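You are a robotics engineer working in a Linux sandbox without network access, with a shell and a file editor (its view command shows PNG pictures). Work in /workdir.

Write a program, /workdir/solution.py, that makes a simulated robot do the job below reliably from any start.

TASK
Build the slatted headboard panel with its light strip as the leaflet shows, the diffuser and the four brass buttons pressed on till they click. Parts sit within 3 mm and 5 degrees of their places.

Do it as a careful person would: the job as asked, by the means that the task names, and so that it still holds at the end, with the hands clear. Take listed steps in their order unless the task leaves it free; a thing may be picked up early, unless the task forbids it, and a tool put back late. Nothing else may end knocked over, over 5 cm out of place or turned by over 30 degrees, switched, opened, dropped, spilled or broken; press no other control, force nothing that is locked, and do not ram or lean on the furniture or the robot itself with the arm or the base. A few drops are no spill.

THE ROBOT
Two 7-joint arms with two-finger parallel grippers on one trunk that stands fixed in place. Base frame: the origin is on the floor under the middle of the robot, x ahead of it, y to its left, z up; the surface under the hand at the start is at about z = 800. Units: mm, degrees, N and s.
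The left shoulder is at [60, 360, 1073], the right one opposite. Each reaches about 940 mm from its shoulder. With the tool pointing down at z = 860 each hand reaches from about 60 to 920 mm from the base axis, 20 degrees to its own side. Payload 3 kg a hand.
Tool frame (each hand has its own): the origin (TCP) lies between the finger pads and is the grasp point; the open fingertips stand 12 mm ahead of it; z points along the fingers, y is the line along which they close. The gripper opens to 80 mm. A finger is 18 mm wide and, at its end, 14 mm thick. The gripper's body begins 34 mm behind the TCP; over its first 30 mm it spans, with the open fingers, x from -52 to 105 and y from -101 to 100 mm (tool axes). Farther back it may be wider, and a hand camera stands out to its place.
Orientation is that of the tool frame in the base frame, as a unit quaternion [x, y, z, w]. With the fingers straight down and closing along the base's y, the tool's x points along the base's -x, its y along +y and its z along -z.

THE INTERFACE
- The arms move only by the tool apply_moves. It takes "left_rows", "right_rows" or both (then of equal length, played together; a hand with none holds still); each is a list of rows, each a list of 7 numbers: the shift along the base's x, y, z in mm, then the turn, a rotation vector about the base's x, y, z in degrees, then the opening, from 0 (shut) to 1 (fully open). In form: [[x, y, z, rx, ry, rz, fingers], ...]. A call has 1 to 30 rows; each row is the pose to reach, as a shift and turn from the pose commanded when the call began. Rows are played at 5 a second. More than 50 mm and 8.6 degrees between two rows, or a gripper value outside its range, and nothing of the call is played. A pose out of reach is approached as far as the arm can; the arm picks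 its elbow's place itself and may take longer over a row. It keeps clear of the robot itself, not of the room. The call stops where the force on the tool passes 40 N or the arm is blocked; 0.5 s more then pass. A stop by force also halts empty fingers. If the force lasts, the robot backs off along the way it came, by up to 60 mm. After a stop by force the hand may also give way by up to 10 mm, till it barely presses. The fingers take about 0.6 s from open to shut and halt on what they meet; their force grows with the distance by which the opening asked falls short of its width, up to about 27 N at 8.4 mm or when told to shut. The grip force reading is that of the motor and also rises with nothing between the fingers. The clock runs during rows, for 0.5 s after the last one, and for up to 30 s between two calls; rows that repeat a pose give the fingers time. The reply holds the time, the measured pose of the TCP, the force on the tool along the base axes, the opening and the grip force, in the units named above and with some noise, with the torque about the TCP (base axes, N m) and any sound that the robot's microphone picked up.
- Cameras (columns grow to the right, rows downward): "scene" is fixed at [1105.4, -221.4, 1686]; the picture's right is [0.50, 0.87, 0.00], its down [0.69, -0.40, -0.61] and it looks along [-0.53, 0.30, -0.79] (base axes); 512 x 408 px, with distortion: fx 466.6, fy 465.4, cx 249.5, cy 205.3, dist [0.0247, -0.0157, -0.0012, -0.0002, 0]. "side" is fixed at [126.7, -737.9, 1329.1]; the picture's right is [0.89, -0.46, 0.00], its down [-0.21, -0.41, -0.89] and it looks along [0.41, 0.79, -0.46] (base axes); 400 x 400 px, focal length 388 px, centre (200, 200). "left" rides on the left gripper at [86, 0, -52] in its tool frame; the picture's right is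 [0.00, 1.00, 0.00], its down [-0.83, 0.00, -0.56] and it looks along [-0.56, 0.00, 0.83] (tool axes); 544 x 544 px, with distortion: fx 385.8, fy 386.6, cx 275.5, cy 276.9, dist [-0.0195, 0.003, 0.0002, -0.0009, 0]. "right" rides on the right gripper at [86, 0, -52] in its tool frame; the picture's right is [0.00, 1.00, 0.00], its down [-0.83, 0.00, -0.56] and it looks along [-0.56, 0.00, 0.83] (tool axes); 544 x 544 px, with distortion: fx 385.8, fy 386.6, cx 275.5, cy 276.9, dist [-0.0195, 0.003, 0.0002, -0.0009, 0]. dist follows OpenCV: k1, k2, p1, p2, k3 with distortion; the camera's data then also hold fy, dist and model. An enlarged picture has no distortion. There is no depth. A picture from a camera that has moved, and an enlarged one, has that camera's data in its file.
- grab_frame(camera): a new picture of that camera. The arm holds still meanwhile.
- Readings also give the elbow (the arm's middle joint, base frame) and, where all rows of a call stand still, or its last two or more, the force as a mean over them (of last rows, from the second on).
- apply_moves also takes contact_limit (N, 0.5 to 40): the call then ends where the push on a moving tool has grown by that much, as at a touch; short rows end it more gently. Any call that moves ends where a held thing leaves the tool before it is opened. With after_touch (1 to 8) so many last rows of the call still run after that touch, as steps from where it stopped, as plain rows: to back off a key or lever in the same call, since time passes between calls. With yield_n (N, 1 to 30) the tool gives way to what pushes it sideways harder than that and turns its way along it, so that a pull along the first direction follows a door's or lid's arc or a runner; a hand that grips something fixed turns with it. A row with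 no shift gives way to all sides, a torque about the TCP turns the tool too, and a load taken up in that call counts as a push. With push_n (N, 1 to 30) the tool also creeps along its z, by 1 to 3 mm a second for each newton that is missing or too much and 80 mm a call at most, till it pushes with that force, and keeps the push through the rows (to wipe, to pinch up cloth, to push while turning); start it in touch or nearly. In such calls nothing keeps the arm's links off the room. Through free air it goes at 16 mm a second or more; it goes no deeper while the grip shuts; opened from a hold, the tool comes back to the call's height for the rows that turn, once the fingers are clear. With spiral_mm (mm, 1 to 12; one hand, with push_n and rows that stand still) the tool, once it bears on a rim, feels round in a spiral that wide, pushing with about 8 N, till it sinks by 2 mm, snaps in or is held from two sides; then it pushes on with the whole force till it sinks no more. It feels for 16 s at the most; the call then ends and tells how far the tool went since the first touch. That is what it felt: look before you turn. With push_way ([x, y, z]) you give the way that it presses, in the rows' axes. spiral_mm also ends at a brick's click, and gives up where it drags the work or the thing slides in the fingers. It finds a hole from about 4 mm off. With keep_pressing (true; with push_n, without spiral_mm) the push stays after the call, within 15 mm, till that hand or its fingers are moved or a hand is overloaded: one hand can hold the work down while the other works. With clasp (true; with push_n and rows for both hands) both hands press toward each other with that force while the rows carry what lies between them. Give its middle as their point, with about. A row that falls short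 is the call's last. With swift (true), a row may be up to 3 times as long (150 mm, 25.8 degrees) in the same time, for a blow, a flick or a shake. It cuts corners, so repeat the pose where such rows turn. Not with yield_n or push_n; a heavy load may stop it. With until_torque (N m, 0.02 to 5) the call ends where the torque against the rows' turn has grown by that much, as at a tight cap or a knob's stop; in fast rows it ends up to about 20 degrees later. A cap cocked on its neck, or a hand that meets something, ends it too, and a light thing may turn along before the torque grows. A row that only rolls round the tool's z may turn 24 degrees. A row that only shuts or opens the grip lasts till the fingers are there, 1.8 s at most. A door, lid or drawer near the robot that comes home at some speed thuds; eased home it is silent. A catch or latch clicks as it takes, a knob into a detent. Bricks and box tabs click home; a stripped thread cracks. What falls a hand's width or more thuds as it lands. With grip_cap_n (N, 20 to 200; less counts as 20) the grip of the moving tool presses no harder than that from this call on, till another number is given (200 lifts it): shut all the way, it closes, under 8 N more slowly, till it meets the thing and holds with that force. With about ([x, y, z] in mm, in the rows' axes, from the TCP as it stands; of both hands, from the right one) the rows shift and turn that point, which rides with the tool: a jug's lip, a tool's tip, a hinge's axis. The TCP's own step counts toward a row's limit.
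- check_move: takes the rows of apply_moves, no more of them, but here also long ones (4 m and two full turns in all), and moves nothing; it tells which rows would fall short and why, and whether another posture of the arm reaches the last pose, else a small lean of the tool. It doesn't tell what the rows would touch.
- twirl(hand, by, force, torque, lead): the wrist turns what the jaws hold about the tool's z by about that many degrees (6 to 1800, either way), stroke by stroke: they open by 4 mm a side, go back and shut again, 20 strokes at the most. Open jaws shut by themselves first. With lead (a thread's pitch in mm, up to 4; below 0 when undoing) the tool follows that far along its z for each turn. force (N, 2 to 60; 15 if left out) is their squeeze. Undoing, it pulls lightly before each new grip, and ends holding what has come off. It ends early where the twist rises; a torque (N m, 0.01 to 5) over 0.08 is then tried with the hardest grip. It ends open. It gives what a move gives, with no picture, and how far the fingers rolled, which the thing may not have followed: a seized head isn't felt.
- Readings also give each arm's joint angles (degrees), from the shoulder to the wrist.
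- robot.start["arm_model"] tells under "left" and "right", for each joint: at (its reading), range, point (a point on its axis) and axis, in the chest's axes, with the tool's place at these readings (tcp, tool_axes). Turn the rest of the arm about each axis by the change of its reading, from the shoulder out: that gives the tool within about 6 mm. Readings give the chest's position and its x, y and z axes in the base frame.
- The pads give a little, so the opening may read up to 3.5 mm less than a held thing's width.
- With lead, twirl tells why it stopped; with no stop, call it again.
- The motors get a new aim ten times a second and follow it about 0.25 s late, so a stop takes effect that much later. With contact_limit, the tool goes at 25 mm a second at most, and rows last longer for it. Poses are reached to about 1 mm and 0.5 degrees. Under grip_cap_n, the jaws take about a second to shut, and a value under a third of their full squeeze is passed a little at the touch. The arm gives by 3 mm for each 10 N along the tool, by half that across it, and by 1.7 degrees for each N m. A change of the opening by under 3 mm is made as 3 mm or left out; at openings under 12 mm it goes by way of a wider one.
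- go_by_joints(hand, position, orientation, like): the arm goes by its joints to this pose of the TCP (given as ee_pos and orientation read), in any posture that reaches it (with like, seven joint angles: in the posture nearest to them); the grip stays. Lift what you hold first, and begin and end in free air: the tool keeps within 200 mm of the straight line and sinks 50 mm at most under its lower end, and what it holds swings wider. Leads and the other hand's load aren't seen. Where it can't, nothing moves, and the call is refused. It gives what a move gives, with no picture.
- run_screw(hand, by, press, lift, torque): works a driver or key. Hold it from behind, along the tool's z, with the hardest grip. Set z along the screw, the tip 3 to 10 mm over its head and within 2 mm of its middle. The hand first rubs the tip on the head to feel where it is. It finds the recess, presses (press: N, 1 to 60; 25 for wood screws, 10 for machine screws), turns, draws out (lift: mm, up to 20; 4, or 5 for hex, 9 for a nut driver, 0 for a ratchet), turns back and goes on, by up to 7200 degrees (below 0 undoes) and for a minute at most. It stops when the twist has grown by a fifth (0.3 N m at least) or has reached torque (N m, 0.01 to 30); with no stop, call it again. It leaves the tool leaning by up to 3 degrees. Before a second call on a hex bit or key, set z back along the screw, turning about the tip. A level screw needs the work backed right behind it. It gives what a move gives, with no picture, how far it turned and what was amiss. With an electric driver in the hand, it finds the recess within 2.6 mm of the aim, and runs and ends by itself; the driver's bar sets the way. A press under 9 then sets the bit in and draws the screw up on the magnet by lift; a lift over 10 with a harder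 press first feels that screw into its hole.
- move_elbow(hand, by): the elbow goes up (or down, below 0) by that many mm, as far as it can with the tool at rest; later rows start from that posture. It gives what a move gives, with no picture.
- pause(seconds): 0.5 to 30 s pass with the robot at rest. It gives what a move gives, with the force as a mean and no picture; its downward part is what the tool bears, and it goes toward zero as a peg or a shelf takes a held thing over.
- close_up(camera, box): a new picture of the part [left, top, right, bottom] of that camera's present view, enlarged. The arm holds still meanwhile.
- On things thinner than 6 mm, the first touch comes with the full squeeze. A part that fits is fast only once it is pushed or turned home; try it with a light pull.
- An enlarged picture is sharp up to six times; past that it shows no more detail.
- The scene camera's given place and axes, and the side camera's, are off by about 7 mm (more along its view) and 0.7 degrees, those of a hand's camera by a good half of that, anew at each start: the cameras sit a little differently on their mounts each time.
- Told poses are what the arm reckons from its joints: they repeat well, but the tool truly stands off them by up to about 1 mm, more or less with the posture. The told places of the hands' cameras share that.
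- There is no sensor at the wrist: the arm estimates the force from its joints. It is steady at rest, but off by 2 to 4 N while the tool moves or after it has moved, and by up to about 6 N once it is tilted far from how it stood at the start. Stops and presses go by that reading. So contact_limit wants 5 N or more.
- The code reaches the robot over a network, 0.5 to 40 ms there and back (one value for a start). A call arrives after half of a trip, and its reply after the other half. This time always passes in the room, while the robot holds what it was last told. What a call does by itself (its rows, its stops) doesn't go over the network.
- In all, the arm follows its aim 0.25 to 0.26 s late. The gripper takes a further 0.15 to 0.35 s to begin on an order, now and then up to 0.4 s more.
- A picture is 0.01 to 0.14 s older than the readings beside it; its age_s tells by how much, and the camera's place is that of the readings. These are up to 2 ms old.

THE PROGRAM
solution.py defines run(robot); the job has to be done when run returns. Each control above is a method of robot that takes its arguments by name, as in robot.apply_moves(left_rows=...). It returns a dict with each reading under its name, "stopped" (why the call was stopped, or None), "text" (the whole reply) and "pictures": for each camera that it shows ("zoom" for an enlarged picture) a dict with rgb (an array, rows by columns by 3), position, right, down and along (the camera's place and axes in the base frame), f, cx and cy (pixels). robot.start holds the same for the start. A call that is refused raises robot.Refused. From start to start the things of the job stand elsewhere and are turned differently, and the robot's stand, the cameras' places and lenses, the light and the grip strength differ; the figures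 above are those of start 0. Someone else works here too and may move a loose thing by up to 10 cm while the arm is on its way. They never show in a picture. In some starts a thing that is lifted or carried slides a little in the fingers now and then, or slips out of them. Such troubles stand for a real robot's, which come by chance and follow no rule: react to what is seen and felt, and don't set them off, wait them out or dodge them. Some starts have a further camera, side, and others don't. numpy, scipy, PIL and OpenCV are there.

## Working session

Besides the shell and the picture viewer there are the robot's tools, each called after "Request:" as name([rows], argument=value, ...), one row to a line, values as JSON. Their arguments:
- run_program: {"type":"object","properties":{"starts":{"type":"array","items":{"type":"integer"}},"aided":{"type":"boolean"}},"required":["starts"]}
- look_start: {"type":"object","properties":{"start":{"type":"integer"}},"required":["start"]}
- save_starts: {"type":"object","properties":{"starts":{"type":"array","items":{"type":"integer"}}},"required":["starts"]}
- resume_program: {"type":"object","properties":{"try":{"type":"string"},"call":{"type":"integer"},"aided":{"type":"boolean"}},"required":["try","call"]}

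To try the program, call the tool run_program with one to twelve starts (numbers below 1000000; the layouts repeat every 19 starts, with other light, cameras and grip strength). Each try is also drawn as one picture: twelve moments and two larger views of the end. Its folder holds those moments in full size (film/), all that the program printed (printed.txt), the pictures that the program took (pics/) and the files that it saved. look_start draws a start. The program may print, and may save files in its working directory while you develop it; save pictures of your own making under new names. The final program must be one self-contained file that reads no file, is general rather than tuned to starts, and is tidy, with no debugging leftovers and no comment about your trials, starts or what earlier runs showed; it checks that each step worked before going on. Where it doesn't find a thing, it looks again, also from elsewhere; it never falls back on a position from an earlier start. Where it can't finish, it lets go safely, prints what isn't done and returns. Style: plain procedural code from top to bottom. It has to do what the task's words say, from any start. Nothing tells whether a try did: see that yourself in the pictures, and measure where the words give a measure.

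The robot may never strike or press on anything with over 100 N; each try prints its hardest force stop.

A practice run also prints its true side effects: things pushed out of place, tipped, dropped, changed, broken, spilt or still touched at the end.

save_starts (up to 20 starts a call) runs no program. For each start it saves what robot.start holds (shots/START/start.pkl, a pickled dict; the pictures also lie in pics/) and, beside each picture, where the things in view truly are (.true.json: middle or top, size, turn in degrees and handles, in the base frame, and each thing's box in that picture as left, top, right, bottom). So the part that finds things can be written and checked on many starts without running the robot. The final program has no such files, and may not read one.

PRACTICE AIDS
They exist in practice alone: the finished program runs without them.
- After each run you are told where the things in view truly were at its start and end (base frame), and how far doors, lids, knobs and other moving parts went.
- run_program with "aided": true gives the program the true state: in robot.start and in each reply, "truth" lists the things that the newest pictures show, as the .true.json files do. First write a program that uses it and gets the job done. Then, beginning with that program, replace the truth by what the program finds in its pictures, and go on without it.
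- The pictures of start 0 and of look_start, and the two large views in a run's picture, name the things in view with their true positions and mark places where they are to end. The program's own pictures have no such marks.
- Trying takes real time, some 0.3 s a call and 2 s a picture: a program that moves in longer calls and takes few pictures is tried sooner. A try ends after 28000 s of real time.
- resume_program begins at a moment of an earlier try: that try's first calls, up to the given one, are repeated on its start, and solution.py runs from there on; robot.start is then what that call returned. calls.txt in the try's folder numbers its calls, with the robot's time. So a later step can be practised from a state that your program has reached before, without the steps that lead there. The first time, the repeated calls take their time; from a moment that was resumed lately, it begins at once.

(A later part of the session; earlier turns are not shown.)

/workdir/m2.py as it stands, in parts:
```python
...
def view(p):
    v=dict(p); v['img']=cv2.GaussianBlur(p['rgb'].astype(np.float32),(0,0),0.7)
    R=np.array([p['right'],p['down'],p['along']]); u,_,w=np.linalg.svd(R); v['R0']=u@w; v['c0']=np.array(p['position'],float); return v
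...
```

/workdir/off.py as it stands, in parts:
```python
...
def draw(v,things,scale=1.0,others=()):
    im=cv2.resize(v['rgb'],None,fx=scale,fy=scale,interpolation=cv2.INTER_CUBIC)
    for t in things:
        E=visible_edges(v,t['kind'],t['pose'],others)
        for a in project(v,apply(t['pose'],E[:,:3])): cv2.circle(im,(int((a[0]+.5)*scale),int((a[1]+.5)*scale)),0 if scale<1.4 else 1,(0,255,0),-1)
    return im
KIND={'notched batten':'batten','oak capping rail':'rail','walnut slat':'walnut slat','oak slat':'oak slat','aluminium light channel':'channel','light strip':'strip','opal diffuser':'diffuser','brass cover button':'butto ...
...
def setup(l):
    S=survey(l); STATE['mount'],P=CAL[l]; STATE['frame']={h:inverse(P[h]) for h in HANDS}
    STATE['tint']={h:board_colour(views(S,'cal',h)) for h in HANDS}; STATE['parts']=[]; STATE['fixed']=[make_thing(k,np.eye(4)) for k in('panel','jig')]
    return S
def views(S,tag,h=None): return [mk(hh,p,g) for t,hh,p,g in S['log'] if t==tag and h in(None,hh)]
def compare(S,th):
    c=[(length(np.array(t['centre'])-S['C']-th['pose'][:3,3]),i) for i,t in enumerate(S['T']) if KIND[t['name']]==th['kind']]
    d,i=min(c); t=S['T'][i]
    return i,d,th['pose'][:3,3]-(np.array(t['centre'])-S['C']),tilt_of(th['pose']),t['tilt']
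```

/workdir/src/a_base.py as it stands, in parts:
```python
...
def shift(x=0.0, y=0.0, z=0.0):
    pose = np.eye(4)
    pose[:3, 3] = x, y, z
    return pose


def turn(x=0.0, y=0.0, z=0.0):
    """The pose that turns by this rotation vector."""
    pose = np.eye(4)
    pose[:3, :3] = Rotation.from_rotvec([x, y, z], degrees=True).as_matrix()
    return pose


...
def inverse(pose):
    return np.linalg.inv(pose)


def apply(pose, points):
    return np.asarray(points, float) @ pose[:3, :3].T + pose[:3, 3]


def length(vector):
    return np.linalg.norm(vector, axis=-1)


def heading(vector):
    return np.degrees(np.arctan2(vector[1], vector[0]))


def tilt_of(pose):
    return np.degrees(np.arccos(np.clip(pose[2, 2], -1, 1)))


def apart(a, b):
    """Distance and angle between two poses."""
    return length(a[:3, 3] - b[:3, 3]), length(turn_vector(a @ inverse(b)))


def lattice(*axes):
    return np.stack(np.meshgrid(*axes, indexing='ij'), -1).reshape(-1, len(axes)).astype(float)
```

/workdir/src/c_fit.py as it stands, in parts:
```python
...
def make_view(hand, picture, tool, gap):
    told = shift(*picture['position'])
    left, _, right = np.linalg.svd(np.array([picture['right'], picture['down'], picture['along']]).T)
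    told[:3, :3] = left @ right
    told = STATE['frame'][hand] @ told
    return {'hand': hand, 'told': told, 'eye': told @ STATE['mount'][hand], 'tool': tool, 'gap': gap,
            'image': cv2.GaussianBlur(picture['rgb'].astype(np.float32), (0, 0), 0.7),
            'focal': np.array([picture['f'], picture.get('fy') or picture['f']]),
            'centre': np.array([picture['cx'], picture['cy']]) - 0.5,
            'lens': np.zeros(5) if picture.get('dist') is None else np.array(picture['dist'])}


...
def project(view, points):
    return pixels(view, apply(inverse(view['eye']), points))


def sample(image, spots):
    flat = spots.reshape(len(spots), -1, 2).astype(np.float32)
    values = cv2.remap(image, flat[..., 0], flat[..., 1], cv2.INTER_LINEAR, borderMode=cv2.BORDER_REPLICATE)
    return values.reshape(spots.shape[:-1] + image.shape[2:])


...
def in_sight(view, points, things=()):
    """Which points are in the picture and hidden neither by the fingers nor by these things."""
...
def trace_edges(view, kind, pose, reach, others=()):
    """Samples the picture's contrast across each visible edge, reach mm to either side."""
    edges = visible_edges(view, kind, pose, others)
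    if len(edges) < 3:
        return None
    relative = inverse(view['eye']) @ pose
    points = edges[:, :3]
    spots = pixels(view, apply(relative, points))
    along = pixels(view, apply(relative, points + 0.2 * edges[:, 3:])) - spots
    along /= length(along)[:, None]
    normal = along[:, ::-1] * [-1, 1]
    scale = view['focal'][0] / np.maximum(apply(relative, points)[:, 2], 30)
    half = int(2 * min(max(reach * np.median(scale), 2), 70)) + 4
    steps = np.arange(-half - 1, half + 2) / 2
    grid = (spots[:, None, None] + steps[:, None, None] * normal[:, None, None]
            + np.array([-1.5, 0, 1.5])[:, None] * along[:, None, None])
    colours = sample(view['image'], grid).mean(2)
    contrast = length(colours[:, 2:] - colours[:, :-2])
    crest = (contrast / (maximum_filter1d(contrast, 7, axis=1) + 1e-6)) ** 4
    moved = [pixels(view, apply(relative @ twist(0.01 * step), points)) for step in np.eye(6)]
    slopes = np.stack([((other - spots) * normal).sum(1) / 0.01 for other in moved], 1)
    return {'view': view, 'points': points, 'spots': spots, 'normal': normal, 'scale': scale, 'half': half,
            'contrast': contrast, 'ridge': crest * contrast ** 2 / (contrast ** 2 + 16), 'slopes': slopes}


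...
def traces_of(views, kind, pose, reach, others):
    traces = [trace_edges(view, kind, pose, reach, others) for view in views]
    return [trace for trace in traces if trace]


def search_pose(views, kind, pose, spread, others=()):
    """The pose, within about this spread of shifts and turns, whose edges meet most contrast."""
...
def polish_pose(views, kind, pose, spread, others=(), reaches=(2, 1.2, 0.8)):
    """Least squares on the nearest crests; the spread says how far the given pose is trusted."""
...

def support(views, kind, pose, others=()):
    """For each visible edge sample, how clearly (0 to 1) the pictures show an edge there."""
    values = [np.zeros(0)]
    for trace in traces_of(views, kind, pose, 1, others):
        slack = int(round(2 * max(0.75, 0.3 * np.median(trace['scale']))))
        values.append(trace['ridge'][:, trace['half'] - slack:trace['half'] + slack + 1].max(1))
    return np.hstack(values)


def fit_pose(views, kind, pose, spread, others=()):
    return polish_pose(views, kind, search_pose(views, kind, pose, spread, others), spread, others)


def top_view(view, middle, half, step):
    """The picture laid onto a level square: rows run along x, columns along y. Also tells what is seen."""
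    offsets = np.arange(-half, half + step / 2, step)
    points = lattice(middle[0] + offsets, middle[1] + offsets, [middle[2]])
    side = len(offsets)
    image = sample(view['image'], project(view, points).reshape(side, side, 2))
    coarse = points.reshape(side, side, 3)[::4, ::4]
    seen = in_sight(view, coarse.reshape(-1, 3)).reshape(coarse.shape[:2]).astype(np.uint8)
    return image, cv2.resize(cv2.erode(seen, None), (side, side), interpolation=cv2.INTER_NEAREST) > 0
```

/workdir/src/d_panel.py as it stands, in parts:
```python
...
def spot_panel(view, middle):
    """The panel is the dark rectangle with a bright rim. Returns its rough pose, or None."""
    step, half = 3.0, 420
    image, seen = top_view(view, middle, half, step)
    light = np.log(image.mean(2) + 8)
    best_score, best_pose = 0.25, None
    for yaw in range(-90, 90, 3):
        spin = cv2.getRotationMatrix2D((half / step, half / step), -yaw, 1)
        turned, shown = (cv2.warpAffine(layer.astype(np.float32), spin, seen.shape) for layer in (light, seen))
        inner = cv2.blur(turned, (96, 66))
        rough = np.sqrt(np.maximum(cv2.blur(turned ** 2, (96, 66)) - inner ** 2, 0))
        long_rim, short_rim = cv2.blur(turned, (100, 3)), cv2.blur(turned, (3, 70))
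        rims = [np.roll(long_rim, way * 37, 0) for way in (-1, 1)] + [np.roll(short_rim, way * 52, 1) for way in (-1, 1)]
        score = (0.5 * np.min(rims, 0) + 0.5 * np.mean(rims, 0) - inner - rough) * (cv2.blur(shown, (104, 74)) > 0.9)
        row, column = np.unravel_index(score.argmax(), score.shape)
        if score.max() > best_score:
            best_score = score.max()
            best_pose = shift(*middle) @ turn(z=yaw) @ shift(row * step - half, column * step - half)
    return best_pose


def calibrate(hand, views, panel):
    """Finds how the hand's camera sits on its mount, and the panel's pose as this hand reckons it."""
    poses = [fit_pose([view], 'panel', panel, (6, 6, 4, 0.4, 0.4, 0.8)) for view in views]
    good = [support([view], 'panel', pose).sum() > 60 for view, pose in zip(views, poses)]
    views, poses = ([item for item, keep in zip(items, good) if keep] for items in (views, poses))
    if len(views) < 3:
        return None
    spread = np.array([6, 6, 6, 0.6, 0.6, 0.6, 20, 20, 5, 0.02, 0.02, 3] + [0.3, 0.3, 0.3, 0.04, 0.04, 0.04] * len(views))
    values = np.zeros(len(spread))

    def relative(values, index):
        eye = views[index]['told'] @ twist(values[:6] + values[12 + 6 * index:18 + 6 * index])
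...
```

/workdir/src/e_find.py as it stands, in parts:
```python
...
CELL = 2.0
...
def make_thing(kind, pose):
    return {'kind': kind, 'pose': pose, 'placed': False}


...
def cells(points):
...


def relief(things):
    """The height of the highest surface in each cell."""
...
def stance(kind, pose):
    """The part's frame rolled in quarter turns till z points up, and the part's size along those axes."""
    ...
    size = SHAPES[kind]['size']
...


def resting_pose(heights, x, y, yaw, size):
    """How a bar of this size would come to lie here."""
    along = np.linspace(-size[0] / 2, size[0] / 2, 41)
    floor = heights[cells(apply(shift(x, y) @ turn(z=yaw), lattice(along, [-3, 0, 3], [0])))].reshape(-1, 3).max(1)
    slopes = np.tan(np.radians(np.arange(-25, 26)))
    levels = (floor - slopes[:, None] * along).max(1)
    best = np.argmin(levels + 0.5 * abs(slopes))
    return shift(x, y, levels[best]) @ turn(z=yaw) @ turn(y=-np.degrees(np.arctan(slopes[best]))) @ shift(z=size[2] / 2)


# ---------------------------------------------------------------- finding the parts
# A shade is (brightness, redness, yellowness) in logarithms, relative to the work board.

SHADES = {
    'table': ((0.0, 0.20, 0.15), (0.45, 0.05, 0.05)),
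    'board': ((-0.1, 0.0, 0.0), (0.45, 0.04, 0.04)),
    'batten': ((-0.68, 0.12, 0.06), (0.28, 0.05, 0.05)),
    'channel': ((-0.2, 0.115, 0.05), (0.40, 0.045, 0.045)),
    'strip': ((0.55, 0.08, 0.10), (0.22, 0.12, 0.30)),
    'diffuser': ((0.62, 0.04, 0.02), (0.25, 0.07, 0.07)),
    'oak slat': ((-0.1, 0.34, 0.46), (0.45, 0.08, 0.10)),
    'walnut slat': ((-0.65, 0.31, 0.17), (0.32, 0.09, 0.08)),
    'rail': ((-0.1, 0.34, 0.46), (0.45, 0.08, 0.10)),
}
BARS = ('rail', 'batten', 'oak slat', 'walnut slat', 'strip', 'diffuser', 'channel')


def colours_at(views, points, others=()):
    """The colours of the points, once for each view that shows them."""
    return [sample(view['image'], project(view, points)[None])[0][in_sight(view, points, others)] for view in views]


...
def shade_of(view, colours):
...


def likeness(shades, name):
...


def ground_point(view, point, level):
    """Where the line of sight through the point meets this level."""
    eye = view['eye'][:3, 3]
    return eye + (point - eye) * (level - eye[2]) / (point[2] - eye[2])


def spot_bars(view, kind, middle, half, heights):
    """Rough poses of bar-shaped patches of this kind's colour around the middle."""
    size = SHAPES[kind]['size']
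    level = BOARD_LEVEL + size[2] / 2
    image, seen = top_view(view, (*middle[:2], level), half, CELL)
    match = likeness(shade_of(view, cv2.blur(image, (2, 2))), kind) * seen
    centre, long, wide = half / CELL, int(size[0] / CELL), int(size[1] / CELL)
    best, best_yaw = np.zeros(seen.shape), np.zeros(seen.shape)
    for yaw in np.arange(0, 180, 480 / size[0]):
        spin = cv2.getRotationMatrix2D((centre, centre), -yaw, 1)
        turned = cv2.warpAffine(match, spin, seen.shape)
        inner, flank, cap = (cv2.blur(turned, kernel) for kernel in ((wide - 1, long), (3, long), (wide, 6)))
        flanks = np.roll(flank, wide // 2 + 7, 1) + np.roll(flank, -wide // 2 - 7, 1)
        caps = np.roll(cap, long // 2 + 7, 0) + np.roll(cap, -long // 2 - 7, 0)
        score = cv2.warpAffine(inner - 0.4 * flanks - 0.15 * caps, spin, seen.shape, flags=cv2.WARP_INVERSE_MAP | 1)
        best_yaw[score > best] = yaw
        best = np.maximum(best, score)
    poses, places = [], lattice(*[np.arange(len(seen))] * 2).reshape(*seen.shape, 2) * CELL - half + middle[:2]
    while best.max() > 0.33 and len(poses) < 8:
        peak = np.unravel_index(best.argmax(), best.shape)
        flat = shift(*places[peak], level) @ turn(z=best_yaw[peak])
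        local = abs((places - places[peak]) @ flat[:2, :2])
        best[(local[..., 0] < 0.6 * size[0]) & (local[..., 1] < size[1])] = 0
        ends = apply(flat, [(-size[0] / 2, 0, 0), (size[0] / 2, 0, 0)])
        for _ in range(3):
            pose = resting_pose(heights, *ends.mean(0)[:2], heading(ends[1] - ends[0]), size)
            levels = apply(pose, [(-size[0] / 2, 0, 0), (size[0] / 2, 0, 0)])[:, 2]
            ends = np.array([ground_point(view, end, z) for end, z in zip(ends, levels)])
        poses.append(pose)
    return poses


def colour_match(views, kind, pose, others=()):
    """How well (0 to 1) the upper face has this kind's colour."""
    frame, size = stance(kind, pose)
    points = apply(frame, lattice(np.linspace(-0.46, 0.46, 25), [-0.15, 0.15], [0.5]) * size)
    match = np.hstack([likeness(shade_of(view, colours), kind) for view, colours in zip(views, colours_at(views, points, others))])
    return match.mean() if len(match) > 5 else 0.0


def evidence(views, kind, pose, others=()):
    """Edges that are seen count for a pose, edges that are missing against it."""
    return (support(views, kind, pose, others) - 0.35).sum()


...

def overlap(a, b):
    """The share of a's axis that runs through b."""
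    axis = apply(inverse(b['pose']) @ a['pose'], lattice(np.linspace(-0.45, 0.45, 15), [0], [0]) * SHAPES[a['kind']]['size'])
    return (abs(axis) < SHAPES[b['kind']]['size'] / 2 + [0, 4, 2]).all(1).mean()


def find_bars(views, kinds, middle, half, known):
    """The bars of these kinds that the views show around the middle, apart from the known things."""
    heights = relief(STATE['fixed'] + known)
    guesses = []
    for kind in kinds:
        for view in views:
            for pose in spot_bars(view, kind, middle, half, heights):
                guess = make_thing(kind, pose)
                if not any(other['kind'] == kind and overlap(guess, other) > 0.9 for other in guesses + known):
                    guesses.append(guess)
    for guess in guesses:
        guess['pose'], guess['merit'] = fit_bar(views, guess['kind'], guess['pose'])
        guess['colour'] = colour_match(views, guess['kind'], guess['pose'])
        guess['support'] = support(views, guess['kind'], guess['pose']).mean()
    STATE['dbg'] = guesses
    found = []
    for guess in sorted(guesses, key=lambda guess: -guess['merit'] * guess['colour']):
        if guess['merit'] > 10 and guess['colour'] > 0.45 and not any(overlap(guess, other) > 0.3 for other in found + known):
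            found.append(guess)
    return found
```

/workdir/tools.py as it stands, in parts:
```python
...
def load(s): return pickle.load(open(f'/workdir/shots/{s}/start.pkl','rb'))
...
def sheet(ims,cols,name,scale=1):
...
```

```bash
cd /workdir; python - <<'E'
s=open('src/c_fit.py').read()
s=s.replace("""    return {'hand': hand, 'told': told, 'eye': told @ STATE['mount'][hand], 'tool': tool, 'gap': gap,
            'image': cv2.GaussianBlur(picture['rgb'].astype(np.float32), (0, 0), 0.7),
""","""    image = cv2.GaussianBlur(picture['rgb'].astype(np.float32), (0, 0), 0.7)
    return {'hand': hand, 'told': told, 'eye': told @ STATE['mount'][hand], 'tool': tool, 'gap': gap,
            'image': image, 'faint': 1.5 + 2 * np.median(length(np.diff(image, axis=1))),
""")
s=s.replace("(contrast ** 2 + 16)","(contrast ** 2 + view['faint'] ** 2)")
s=s.replace("def top_view(view, middle, half, step):","def top_view(view, middle, half, step, others=()):").replace("in_sight(view, coarse.reshape(-1, 3))","in_sight(view, coarse.reshape(-1, 3), others)")
open('src/c_fit.py','w').write(s)
s=open('src/e_find.py').read()
a=s.index('def resting_pose'); b=s.index('# ---------------------------------------------------------------- finding')
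s=s[:a]+'''LEANS = lattice(range(-30, 31, 3), range(-24, 25))
LEAN_TURNS = Rotation.from_euler('xy', LEANS, degrees=True).as_matrix()


def resting_pose(heights, frame, size):
    """How a bar of this size would come to lie, with the place and heading of the frame."""
    flat = shift(*frame[:2, 3]) @ turn(z=heading(frame[:, 0]))
    sole = lattice(np.linspace(-0.49, 0.49, 41), [-0.42, 0, 0.42], [-0.5]) * size
    floor = heights[cells(apply(flat, sole))]
    if np.ptp(floor) < 0.5:
        return shift(z=floor.max() + size[2] / 2) @ flat
    soles = apply(flat, sole @ LEAN_TURNS.transpose(0, 2, 1))
    levels = (heights[cells(soles)] - soles[..., 2]).max(1)
    best = np.argmin(levels + 0.02 * abs(LEANS).sum(1))
    return shift(z=levels[best]) @ flat @ turn(y=LEANS[best, 1]) @ turn(x=LEANS[best, 0])


'''+s[b:]
s=s.replace("top_view(view, (*middle[:2], level), half, CELL)","top_view(view, (*middle[:2], level), half, CELL, STATE['fixed'][2:])")
s=s.replace("pose = resting_pose(heights, *ends.mean(0)[:2], heading(ends[1] - ends[0]), size)","pose = resting_pose(heights, shift(*ends.mean(0)) @ turn(z=heading(ends[1] - ends[0])), size)")
s=s.replace("best.max() > 0.33","best.max() > 0.4")
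a=s.index('def evidence'); b=s.index('def overlap')
s=s[:a]+'''def clarity(views, kind, pose, others=()):
    """The share of the shape's visible edges that the pictures bear out."""
    values = support(views, kind, pose, others)
    return values.sum() / (len(values) + 3)


def fit_resting(views, kind, pose, heights, others=()):
    """Fits a bar that lies on the side that it lies on in this pose."""
    for play in (3, 1.2):
        frame, size = stance(kind, pose)
        pose = resting_pose(heights, frame, size) @ inverse(frame) @ pose
        frame = stance(kind, pose)[0]
        give = np.array([play, play, 0.5, 0.5, 0.2, play / 2]) + (tilt_of(frame) > 1) * np.array([0, 0, 1, 4, 1, 0])
        spread = abs(np.kron(np.eye(2), (inverse(pose) @ frame)[:3, :3])) @ give
        pose = search_pose(views, kind, pose, spread, others)
    return polish_pose(views, kind, pose, spread, others)


def fit_bar(views, kind, rough, heights, others=()):
    """Tries the bar on each of its sides, and free of the floor where that fits poorly."""
    frame = stance(kind, rough)[0]
    best, best_merit = rough, 0.0
    for roll in (0, 90, -90, 180):
        for yaw in (0, 180) if kind == 'rail' else (0,):
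            pose = fit_resting(views, kind, frame @ turn(z=yaw) @ turn(x=roll), heights, others)
            merit = clarity(views, kind, pose, others) - 0.03 * (roll != 0)
            if merit > best_merit:
                best, best_merit = pose, merit
        if best_merit < 0.3:
            return best
    if best_merit < 0.75:
        pose = fit_pose(views, kind, best, (4, 4, 4, 8, 3, 2), others)
        if clarity(views, kind, pose, others) > best_merit + 0.12:
            return pose
    return best


'''+s[b:]
a=s.index('    for guess in guesses:\n        guess[\'pose\']')
s=s[:a]+'''    for guess in guesses:
        guess['pose'] = fit_bar(views, guess['kind'], guess['pose'], heights, known)
        guess['colour'] = colour_match(views, guess['kind'], guess['pose'], known)
        guess['clarity'] = clarity(views, guess['kind'], guess['pose'], known)
    STATE['dbg'] = guesses
    found = []
    for guess in sorted(guesses, key=lambda guess: -guess['clarity'] * guess['colour']):
        if guess['clarity'] > 0.45 and guess['colour'] > 0.5 and not any(overlap(guess, other) > 0.3 for other in found + known):
            found.append(guess)
    return found


'''
open('src/e_find.py','w').write(s)
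E
cat > t4.py <<'E'
from off import *
import sys
from multiprocessing import Pool
def one(l):
    S=setup(l); t0=time.time(); F=[];G=[]; o=[]
    V=views(S,'over')+views(S,'cal','left')
    L=shift(158,0,TABLE_LEVEL)
    L=fit_pose(V,'leaflet',search_pose(V,'leaflet',L,(15,15,0,0,0,3)),(4,4,0,0,0,1)); STATE['fixed'].append(make_thing('leaflet',L))
    for h,m in (('left',(0,350)),('right',(0,-330))):
        F+=find_bars(views(S,'zone',h),BARS,np.array(m),280,F); G+=STATE['dbg']
    got=set(); rows=[]
    for f in F:
        i,d,e,a,b=compare(S,f)
        if d<12: got.add(i)
        rows.append((l,f['kind'],d<12,d,abs(a-b),f['clarity'],f['colour'],f['pose'],b))
    miss=[(l,t['name'],t['centre']-S['C'],t['tilt']) for i,t in enumerate(S['T']) if i not in got and KIND[t['name']] not in('button','strip','diffuser')]
    return rows,miss,time.time()-t0,len(G),L
if __name__=='__main__':
    cv2.setNumThreads(1)
    R=Pool(2).map(one,list(map(int,sys.argv[1:])) or range(19)); pickle.dump(R,open('v/det.pkl','wb'))
    rows=sum([r[0] for r in R],[]); print('time',np.mean([r[2] for r in R]).round(1),'guesses',np.mean([r[3] for r in R]))
    for m in sum([r[1] for r in R],[])[:12]: print('MISS',m)
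    for k in BARS:
        for ok in(True,False):
            a=np.array([r[3:7] for r in rows if r[1]==k and r[2]==ok])
            if len(a): print(k,ok,len(a),'d',np.percentile(a[:,0],[50,100]).round(1),'tilt',np.percentile(a[:,1],[50,100]).round(),'clar',np.percentile(a[:,2],[0,10,50,100]),'col',np.percentile(a[:,3],[0,10,50,100]))
    for r in [r for r in rows if r[2] and (r[3]>3 or r[4]>6) and r[1] not in('strip','diffuser')][:14]: print('off',r[:2],np.array(r[3:7]),r[8])
    for r in sorted([r for r in rows if not r[2]],key=lambda r:-r[5]*r[6])[:8]: print('false',r[:2],r[7][:3,3].round(),np.array(r[5:7]))
E
export OMP_NUM_THREADS=1 OPENBLAS_NUM_THREADS=1; time python t4.py
```

```text
time 24.6 guesses 58.36842105263158
MISS (5, 'walnut slat', array([-197.,  369.,    1.]), 0)
MISS (6, 'notched batten', array([ -53., -198.,   -2.]), 0)
MISS (6, 'walnut slat', array([185., 305.,  -4.]), 6)
MISS (7, 'notched batten', array([ -28., -200.,   -2.]), 0)
MISS (7, 'notched batten', array([ -67., -242.,   -2.]), 0)
MISS (9, 'walnut slat', array([-117.,  461.,    0.]), 8)
MISS (12, 'walnut slat', array([-158.,  275.,    1.]), 0)
MISS (12, 'aluminium light channel', array([ 43., 453.,  -4.]), 13)
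MISS (14, 'notched batten', array([ -28., -200.,   -2.]), 0)
MISS (15, 'walnut slat', array([-136.,  437.,    1.]), 0)
MISS (16, 'walnut slat', array([-158.,  275.,    1.]), 0)
rail True 38 d [1.1 9.6] tilt [0. 2.] clar [0.78 0.87 0.97 0.98] col [0.9  0.91 0.96 1.  ]
batten True 34 d [1.2 3. ] tilt [  0. 180.] clar [0.84 0.85 0.88 0.91] col [0.88 0.89 0.92 0.96]
batten False 6 d [ 59.3 150.4] tilt [175. 180.] clar [0.66 0.67 0.72 0.76] col [0.51 0.51 0.81 0.94]
oak slat True 76 d [1.4 4.4] tilt [ 1. 10.] clar [0.75 0.8  0.94 0.97] col [0.89 0.94 0.99 1.  ]
oak slat False 4 d [601.5 623.1] tilt [89. 90.] clar [0.48 0.48 0.49 0.57] col [0.51 0.51 0.53 0.57]
walnut slat True 32 d [1.3 2.3] tilt [1. 2.] clar [0.7  0.81 0.9  0.95] col [0.51 0.55 0.94 0.99]
walnut slat False 38 d [367.9 914. ] tilt [ 16. 167.] clar [0.45 0.49 0.6  0.87] col [0.53 0.59 0.76 0.96]
strip True 3 d [2.4 2.5] tilt [0. 0.] clar [0.8  0.8  0.82 0.92] col [0.69 0.73 0.86 0.91]
strip False 60 d [375.  741.8] tilt [ 91. 180.] clar [0.45 0.49 0.7  0.84] col [0.52 0.57 0.85 0.99]
diffuser True 7 d [ 9.  11.9] tilt [0. 2.] clar [0.48 0.49 0.57 0.81] col [0.91 0.93 0.98 1.  ]
diffuser False 10 d [12.9 16. ] tilt [0. 1.] clar [0.5  0.5  0.52 0.57] col [0.9  0.91 0.93 0.99]
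channel True 18 d [2.4 4.6] tilt [  1. 106.] clar [0.51 0.65 0.79 0.89] col [0.75 0.87 0.95 1.  ]
channel False 31 d [371.4 707.9] tilt [ 38. 179.] clar [0.46 0.48 0.57 0.74] col [0.51 0.55 0.68 0.91]
off (0, 'oak slat') [ 4.43 10.3   0.96  1.  ] 0
off (1, 'oak slat') [3.41 4.11 0.81 0.99] 5
off (2, 'channel') [  3.88 105.61   0.78   0.98] 0
off (4, 'oak slat') [2.02 9.33 0.97 1.  ] 0
off (4, 'channel') [4.07 1.   0.79 0.95] 0
off (4, 'rail') [9.58 0.3  0.78 0.94] 0
off (6, 'oak slat') [3.76 9.5  0.97 1.  ] 0
off (6, 'channel') [ 4.59 80.08  0.84  0.87] 16
off (7, 'oak slat') [1.55 8.77 0.96 1.  ] 0
off (7, 'channel') [ 0.86 90.53  0.83  0.75] 0
off (9, 'oak slat') [2.82 9.42 0.93 1.  ] 0
off (10, 'oak slat') [3.33 8.33 0.96 1.  ] 0
off (10, 'channel') [3.39 1.51 0.8  0.93] 0
off (12, 'oak slat') [2.88 8.95 0.96 1.  ] 0
false (14, 'strip') [-155. -103.   -5.] [0.84 0.99]
false (7, 'walnut slat') [-225.  441.   -6.] [0.87 0.86]
false (6, 'strip') [169.  63.  -7.] [0.77 0.97]
false (12, 'strip') [182. -87. -14.] [0.78 0.95]
false (15, 'strip') [ 176. -144.  -11.] [0.75 0.96]
false (5, 'strip') [ 166. -125.  -12.] [0.71 0.98]
false (0, 'strip') [170. 118. -10.] [0.76 0.89]
false (8, 'strip') [ 151. -138.  -22.] [0.79 0.85]
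real	4m2.667s
user	7m19.347s
sys	0m4.014s
```

```bash
cd /workdir; cat > t5.py <<'E'
from off import *
R=pickle.load(open('v/det.pkl','rb')); ims=[]
for l,h in ((5,'left'),(6,'right'),(12,'left'),(7,'left'),(9,'left'),(0,'left')):
    S=setup(l); V=views(S,'zone',h)
    ims.append(draw(V[0],[make_thing(r[1],r[7]) for r in R[l][0]]+[make_thing('leaflet',R[l][4])],1.15)); print(V[0]['faint'].round(1),end=' ')
sheet(ims,3,'v/a.png')
E
python t5.py
```

```text
3.7 4.1 4.2 4.6 5.7 3.7 
```

View /workdir/v/a.png

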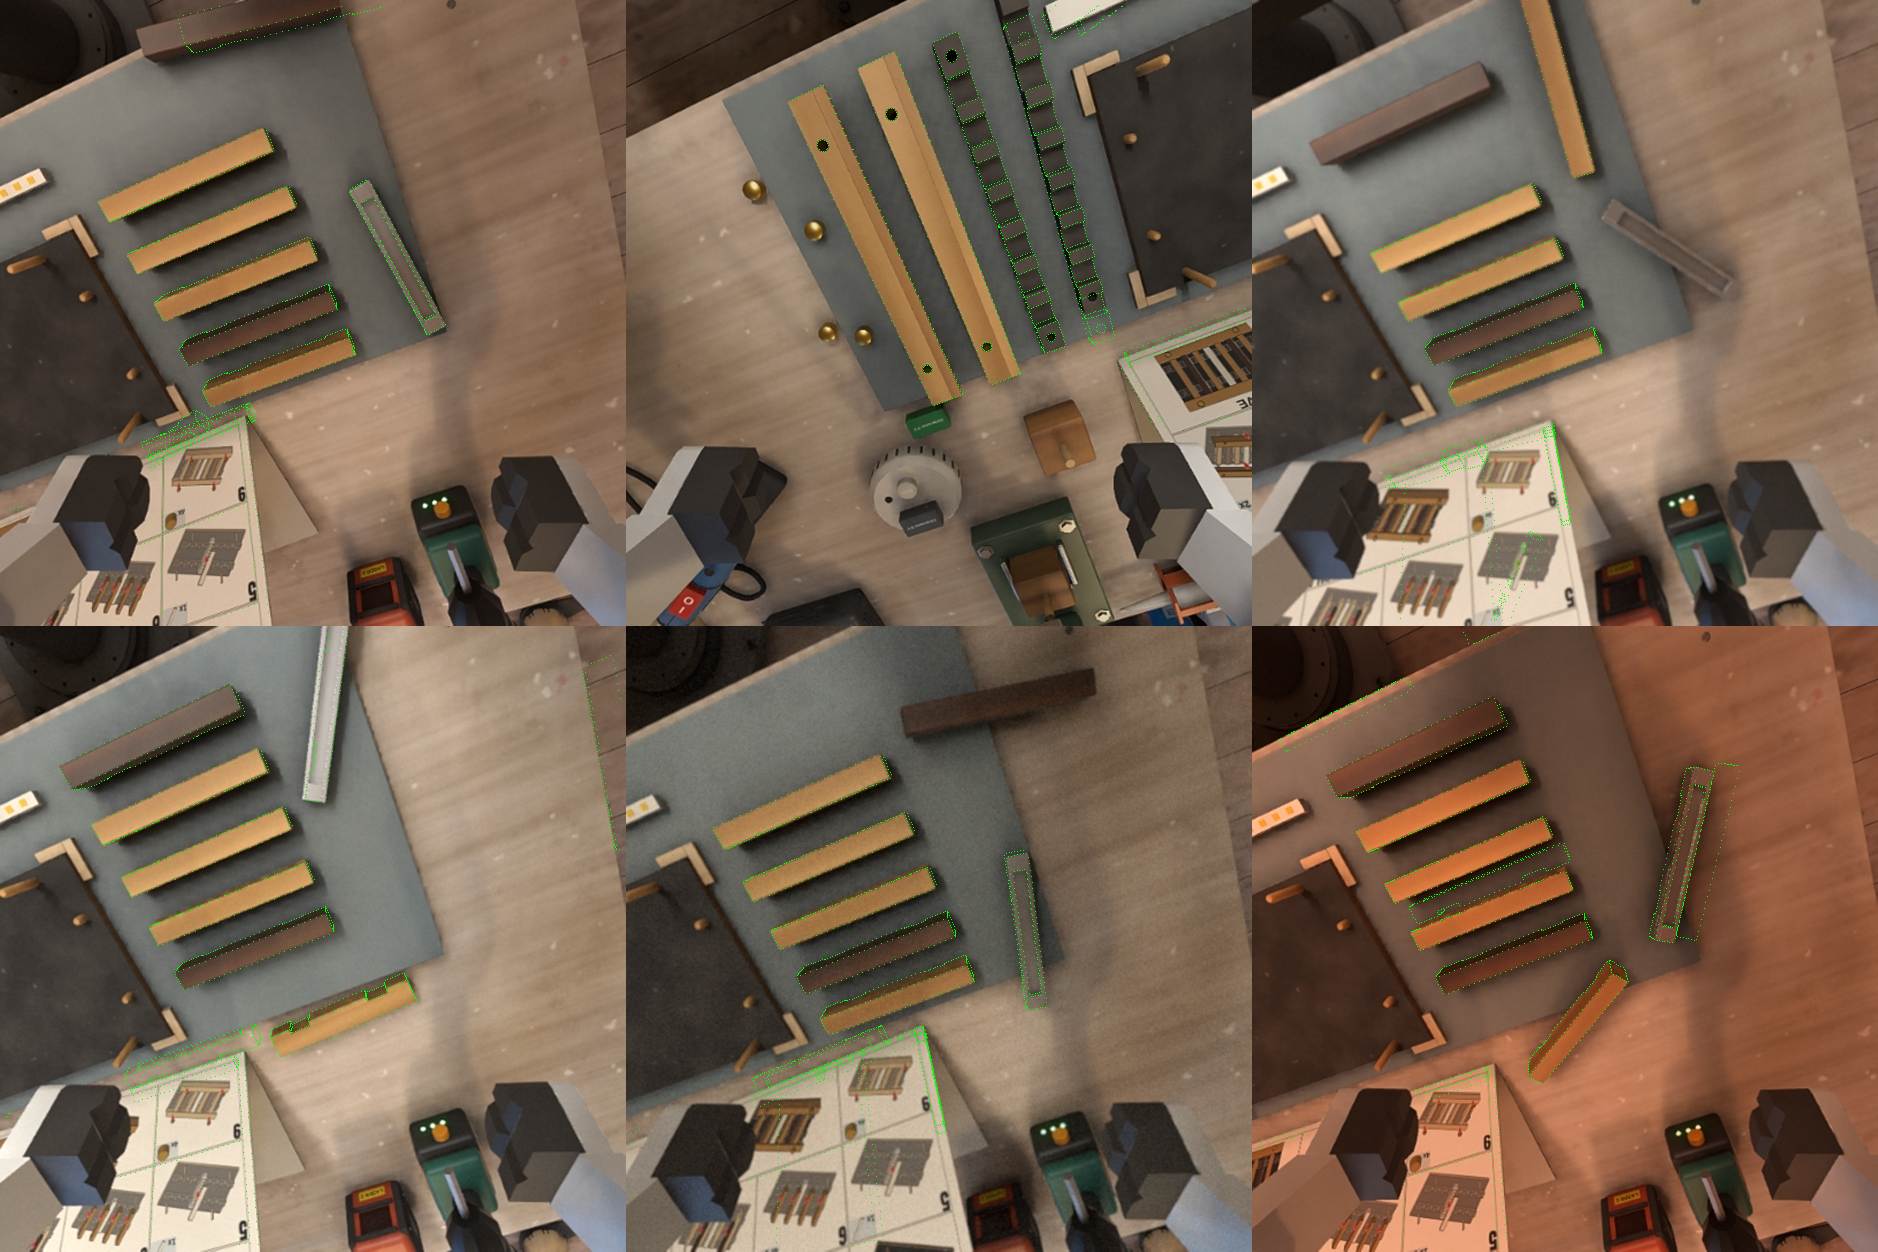

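```bash
cd /workdir; python - <<'E'
s=open('src/c_fit.py').read()
s=s.replace("""'points': points, 'spots': spots,""","""'points': points, 'lengthwise': abs(edges[:, 3]) > 0.99, 'spots': spots,""")
a=s.index('def support'); b=s.index('def fit_pose')
s=s[:a]+'''def support(views, kind, pose, others=()):
    """How clearly (0 to 1) the pictures show each visible edge sample, and which samples run lengthwise."""
    values, lengthwise = [np.zeros(0)], [np.zeros(0, bool)]
    for trace in traces_of(views, kind, pose, 1, others):
        slack = int(round(2 * max(0.75, 0.3 * np.median(trace['scale']))))
        values.append(trace['ridge'][:, trace['half'] - slack:trace['half'] + slack + 1].max(1))
        lengthwise.append(trace['lengthwise'])
    return np.hstack(values), np.hstack(lengthwise)


def clarity(views, kind, pose, others=()):
    """How far the pictures bear out both the long and the short edges of a shape."""
    values, lengthwise = support(views, kind, pose, others)
    return np.sqrt(np.prod([group.sum() / (len(group) + 1) for group in (values[lengthwise], values[~lengthwise])]))


'''+s[b:]
a=s.index('def top_view')
s=s[:a]+'''def top_view(view, middle, half, step, others=()):
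    """The picture laid onto a level square, rows along x. Also returns the points, and which are in sight."""
    offsets = np.arange(-half, half + step / 2, step)
    points = lattice(middle[0] + offsets, middle[1] + offsets, [middle[2]]).reshape(len(offsets), -1, 3)
    coarse = points[::4, ::4]
    seen = in_sight(view, coarse.reshape(-1, 3), others).reshape(coarse.shape[:2]).astype(np.uint8)
    seen = cv2.resize(cv2.erode(seen, None), points.shape[:2], interpolation=cv2.INTER_NEAREST) > 0
    return sample(view['image'], project(view, points)), points, seen


'''
open('src/c_fit.py','w').write(s)
s=open('src/d_panel.py').read()
s=s.replace("image, seen = top_view","image, _, seen = top_view").replace("support([view], 'panel', pose).sum() > 60","support([view], 'panel', pose)[0].sum() > 60")
open('src/d_panel.py','w').write(s)
s=open('src/e_find.py').read()
a=s.index("SHADES = {"); b=s.index("def colours_at")
s=s[:a]+'''SHADES = {
    'table': ((-0.1, 0.20, 0.15), (0.55, 0.04, 0.04)),
    'board': ((-0.2, 0.0, 0.0), (0.70, 0.04, 0.04)),
    'panel': ((-1.05, 0.11, 0.04), (0.20, 0.06, 0.06)),
    'batten': ((-0.68, 0.12, 0.06), (0.30, 0.05, 0.05)),
    'channel': ((-0.1, 0.12, 0.05), (0.45, 0.055, 0.055)),
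    'strip': ((0.55, 0.08, 0.10), (0.25, 0.12, 0.30)),
    'diffuser': ((0.62, 0.04, 0.02), (0.25, 0.07, 0.07)),
    'oak slat': ((-0.1, 0.34, 0.46), (0.45, 0.08, 0.10)),
    'walnut slat': ((-0.55, 0.29, 0.15), (0.35, 0.09, 0.08)),
    'rail': ((-0.1, 0.34, 0.46), (0.45, 0.08, 0.10)),
}
BAR_FAMILIES = (('rail', 'batten'), ('oak slat', 'walnut slat', 'channel', 'diffuser'), ('strip',))


'''+s[b:]
a=s.index("def spot_bars"); b=s.index("def colour_match")
s=s[:a]+'''def foreground(view, middle, half, known=()):
    """How unlike the bare floor each point around the middle looks, and the points themselves."""
    image, points, seen = top_view(view, (*middle[:2], 0), half, CELL, [*STATE['leaflet'], *known])
    shades = shade_of(view, cv2.blur(image, (2, 2)))
    on_board = (abs(ground_point(view, points, BOARD_LEVEL)[..., :2] - [-40, 0]) - [170, 450]).max(-1)
    on_panel = (abs(points[..., :2]) - [105, 150]).max(-1)
    bare = np.max([likeness(shades, 'table') * (on_board > -5), likeness(shades, 'board') * (on_board < 5),
                   likeness(shades, 'panel') * (on_panel < 5)], 0)
    on_bench = (points[..., 0] > -235) & (points[..., 0] < 330) & (abs(points[..., 1]) < 620)
    return ((1 - bare) * seen * on_bench).astype(np.float32), points


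def spot_bars(view, odd, points, size, heights):
    """Rough poses of the patches of this size in a foreground map."""
    centre, long, wide = (len(odd) - 1) / 2, int(size[0] / CELL), int(size[1] / CELL)
    best, best_yaw = np.zeros(odd.shape), np.zeros(odd.shape)
    for yaw in np.arange(0, 180, 480 / size[0]):
        spin = cv2.getRotationMatrix2D((centre, centre), -yaw, 1)
        turned = cv2.warpAffine(odd, spin, odd.shape)
        inner, flank, cap = (cv2.blur(turned, kernel) for kernel in ((wide, long), (3, long), (wide, 6)))
        flanks = np.roll(flank, wide // 2 + 7, 1) + np.roll(flank, -wide // 2 - 7, 1)
        caps = np.roll(cap, long // 2 + 7, 0) + np.roll(cap, -long // 2 - 7, 0)
        score = cv2.warpAffine(inner - 0.3 * flanks - 0.2 * caps, spin, odd.shape, flags=cv2.WARP_INVERSE_MAP | 1)
        best_yaw[score > best] = yaw
        best = np.maximum(best, score)
    poses, tips = [], [(-size[0] / 2, 0, 0), (size[0] / 2, 0, 0)]
    while best.max() > 0.35 and len(poses) < 12:
        peak = np.unravel_index(best.argmax(), best.shape)
        flat = shift(*points[peak]) @ turn(z=best_yaw[peak])
        local = abs(apply(inverse(flat), points))
        best[(local[..., 0] < 0.6 * size[0]) & (local[..., 1] < 0.5 * size[1] + 8)] = 0
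        ends = apply(flat, tips)
        for _ in range(3):
            pose = resting_pose(heights, shift(*ends.mean(0)) @ turn(z=heading(ends[1] - ends[0])), size)
            ends = ground_point(view, ends, apply(pose, tips)[:, 2:])
        poses.append(pose)
    return poses


'''+s[b:]
s=s.replace("(level - eye[2]) / (point[2] - eye[2])","(level - eye[2]) / (point[..., 2:] - eye[2])")
a=s.index("def clarity"); b=s.index("def fit_resting"); s=s[:a]+s[b:]
s=s.replace("""    if best_merit < 0.75:""","""    if best_merit < 0.62:""").replace("best_merit + 0.12","best_merit + 0.18")
a=s.index("def find_bars")
s=s[:a]+'''def find_bars(views, kinds, middle, half, known=()):
    """The bars of these kinds that the views show around the middle, apart from the known things."""
    heights, guesses = relief([*STATE['fixed'], *known]), []
    for view in views:
        odd, points = foreground(view, middle, half, known)
        for family in BAR_FAMILIES:
            wanted = [kind for kind in family if kind in kinds]
            for pose in spot_bars(view, odd, points, SHAPES[wanted[-1]]['size'], heights) if wanted else ():
                for guess in (make_thing(kind, pose) for kind in wanted):
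                    repeated = any(other['kind'] == guess['kind'] and apart(other['pose'], pose)[0] < 4 for other in guesses)
                    if not repeated and colour_match([view], guess['kind'], pose) > 0.4:
                        guesses.append(guess)
    for guess in guesses:
        guess['pose'] = fit_bar(views, guess['kind'], guess['pose'], heights, known)
        guess['colour'] = colour_match(views, guess['kind'], guess['pose'], known)
        guess['clarity'] = clarity(views, guess['kind'], guess['pose'], known)
    STATE['dbg'] = guesses
    found = []
    for guess in sorted(guesses, key=lambda guess: -guess['clarity'] * guess['colour'] ** 0.5):
        if guess['clarity'] > 0.45 and guess['colour'] > 0.5 and not any(overlap(guess, other) > 0.3 for other in [*found, *known]):
            found.append(guess)
    return found


'''
open('src/e_find.py','w').write(s)
s=open('t4.py').read()
s=s.replace("STATE['fixed'].append(make_thing('leaflet',L))","STATE['leaflet']=[make_thing('leaflet',L)]").replace("from multi","BARS=sum(BAR_FAMILIES,())\nfrom multi")
open('t4.py','w').write(s)
E
cat > t6.py <<'E'
from off import *
import sys
from multiprocessing import Pool
DET=pickle.load(open('v/det.pkl','rb'))
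def one(l):
    S=setup(l); STATE['leaflet']=[make_thing('leaflet',DET[l][4])]; V=views(S,'near'); o=[]
    for t in S['T']:
        if t['yaw']!=0 and ('slat' in t['name'] or 'channel' in t['name']):
            c=np.array(t['centre'])-S['C']; W=[v for v in V if length(project(v,c)-[272,230])<45]; k=KIND[t['name']]
            if not W: continue
            F=[f for f in find_bars(W,(k,),c+[8,-6,0],130) if length(f['pose'][:3,3]-c)<25]
            if not F: o.append((l,k,len(W),t['tilt'],None,[(round(g['clarity'],2),round(g['colour'],2)) for g in STATE['dbg']],draw(W[0],[]))); continue
            f=F[0]; o.append((l,k,len(W),t['tilt'],tilt_of(f['pose']),(*(f['pose'][:3,3]-c),f['clarity'],f['colour']),draw(W[0],[f])))
    return o
if __name__=='__main__':
    cv2.setNumThreads(1)
    R=sum(Pool(2).map(one,range(19)),[]); ims=[]
    for r in R:
        if r[4] is None or abs(r[4]-r[3])>3 or length(np.array(r[5][:3]))>2.2 or r[5][3]<0.65: print(r[:4],r[4] and round(r[4]),np.array(r[5]).ravel()); ims.append(r[6])
    print(len(R),np.percentile([r[5][3] for r in R if r[4] is not None],[0,10,50,100]))
    if ims: sheet(ims[:8],4,'v/a.png',0.9)
E
export OMP_NUM_THREADS=1 OPENBLAS_NUM_THREADS=1; time python t4.py; time python t6.py
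```

```text
time 32.6 guesses 67.42105263157895
MISS (5, 'walnut slat', array([-197.,  369.,    1.]), 0)
MISS (5, 'aluminium light channel', array([ 37., 426.,  -3.]), 0)
MISS (7, 'aluminium light channel', array([-130.,  422.,   -3.]), 0)
MISS (13, 'aluminium light channel', array([ 35., 460.,  -6.]), 16)
rail True 38 d [1.1 2.8] tilt [0. 1.] clar [0.86 0.89 0.96 0.98] col [0.9  0.91 0.97 1.  ]
rail False 1 d [224.8 224.8] tilt [2. 2.] clar [0.46 0.46 0.46 0.46] col [0.54 0.54 0.54 0.54]
batten True 38 d [1.2 3. ] tilt [0. 1.] clar [0.84 0.85 0.88 0.92] col [0.89 0.91 0.93 0.97]
batten False 9 d [150.6 356.8] tilt [177. 180.] clar [0.46 0.49 0.59 0.67] col [0.56 0.56 0.6  0.7 ]
oak slat True 76 d [1.3 3.4] tilt [  1. 178.] clar [0.67 0.74 0.88 0.97] col [0.89 0.94 0.99 1.  ]
oak slat False 2 d [498.8 579.4] tilt [45. 90.] clar [0.46 0.47 0.49 0.51] col [0.5  0.51 0.53 0.55]
walnut slat True 37 d [1.3 6.3] tilt [1. 2.] clar [0.62 0.79 0.87 0.94] col [0.66 0.76 0.92 0.98]
walnut slat False 4 d [643.6 709.6] tilt [11. 16.] clar [0.46 0.47 0.54 0.61] col [0.55 0.57 0.64 0.69]
channel True 16 d [2.6 6.6] tilt [1. 7.] clar [0.53 0.6  0.77 0.83] col [0.81 0.92 0.97 1.  ]
channel False 28 d [375.6 952.3] tilt [ 78. 180.] clar [0.45 0.46 0.49 0.71] col [0.52 0.54 0.67 0.96]
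diffuser False 8 d [450.5 538.5] tilt [89. 89.] clar [0.48 0.61 0.7  0.8 ] col [0.52 0.64 0.73 0.84]
strip True 3 d [2.4 3.3] tilt [ 0. 90.] clar [0.8  0.8  0.81 0.82] col [0.72 0.75 0.87 0.89]
strip False 44 d [344.5 427.4] tilt [ 97. 180.] clar [0.46 0.55 0.67 0.84] col [0.53 0.65 0.91 0.99]
off (0, 'oak slat') [  1.57 178.06   0.67   0.98] 0
off (0, 'walnut slat') [6.33 0.77 0.63 0.84] 0
off (1, 'oak slat') [3.43 4.12 0.79 0.99] 5
off (1, 'channel') [3.   0.05 0.6  0.96] 9
off (2, 'channel') [1.91 7.19 0.83 0.99] 0
off (4, 'channel') [4.09 1.01 0.77 0.98] 0
off (5, 'batten') [3.02 1.12 0.88 0.94] 0
off (8, 'channel') [6.63 2.99 0.63 0.95] 8
off (10, 'channel') [3.45 1.52 0.81 0.97] 0
off (12, 'channel') [6.06 3.06 0.61 0.81] 13
off (14, 'channel') [3.18 1.26 0.79 0.99] 8
off (16, 'oak slat') [3.32 0.31 0.86 0.99] 5
off (16, 'channel') [4.   0.37 0.7  0.99] 0
off (17, 'channel') [3.75 1.81 0.8  0.96] 0
false (18, 'strip') [185. 105. -18.] [0.81 0.97]
false (7, 'strip') [164. 140. -16.] [0.84 0.93]
false (5, 'strip') [ 171. -142.  -19.] [0.76 0.99]
false (10, 'strip') [ 174. -125.  -18.] [0.76 0.99]
false (3, 'strip') [174.  49. -19.] [0.78 0.95]
false (3, 'strip') [ 184. -124.  -23.] [0.78 0.94]
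false (2, 'strip') [ 179. -144.  -19.] [0.74 0.97]
false (8, 'strip') [143. 145. -18.] [0.78 0.92]
(0, 'channel', 2, 12) 89 [-1.31  0.68  0.99  0.63  0.86]
(1, 'oak slat', 2, 5) 5 [-0.86  0.37  0.54  0.64  0.81]
(1, 'channel', 2, 9) 8 [-2.01 -0.1   2.06  0.75  0.97]
(6, 'walnut slat', 2, 6) 175 [ 0.87  1.53 -1.75  0.48  0.65]
(6, 'channel', 2, 16) 21 [-0.93 -0.41  0.96  0.73  0.88]
(8, 'oak slat', 2, 90) 89 [-3.47 -0.11  0.9   0.85  0.97]
(8, 'channel', 2, 8) 8 [ 1.96 18.23  1.12  0.51  0.91]
(12, 'channel', 2, 13) 14 [-1.02  0.35  2.04  0.71  0.89]
(14, 'channel', 2, 8) 8 [-1.81  0.25  2.27  0.79  0.98]
(15, 'channel', 2, 0) 0 [14.1   1.33  0.61  0.6   0.79]
41 [0.48 0.64 0.85 0.93]
real	5m26.222s
user	9m37.236s
sys	0m2.306s

real	0m28.216s
user	0m42.253s
sys	0m2.261s
```

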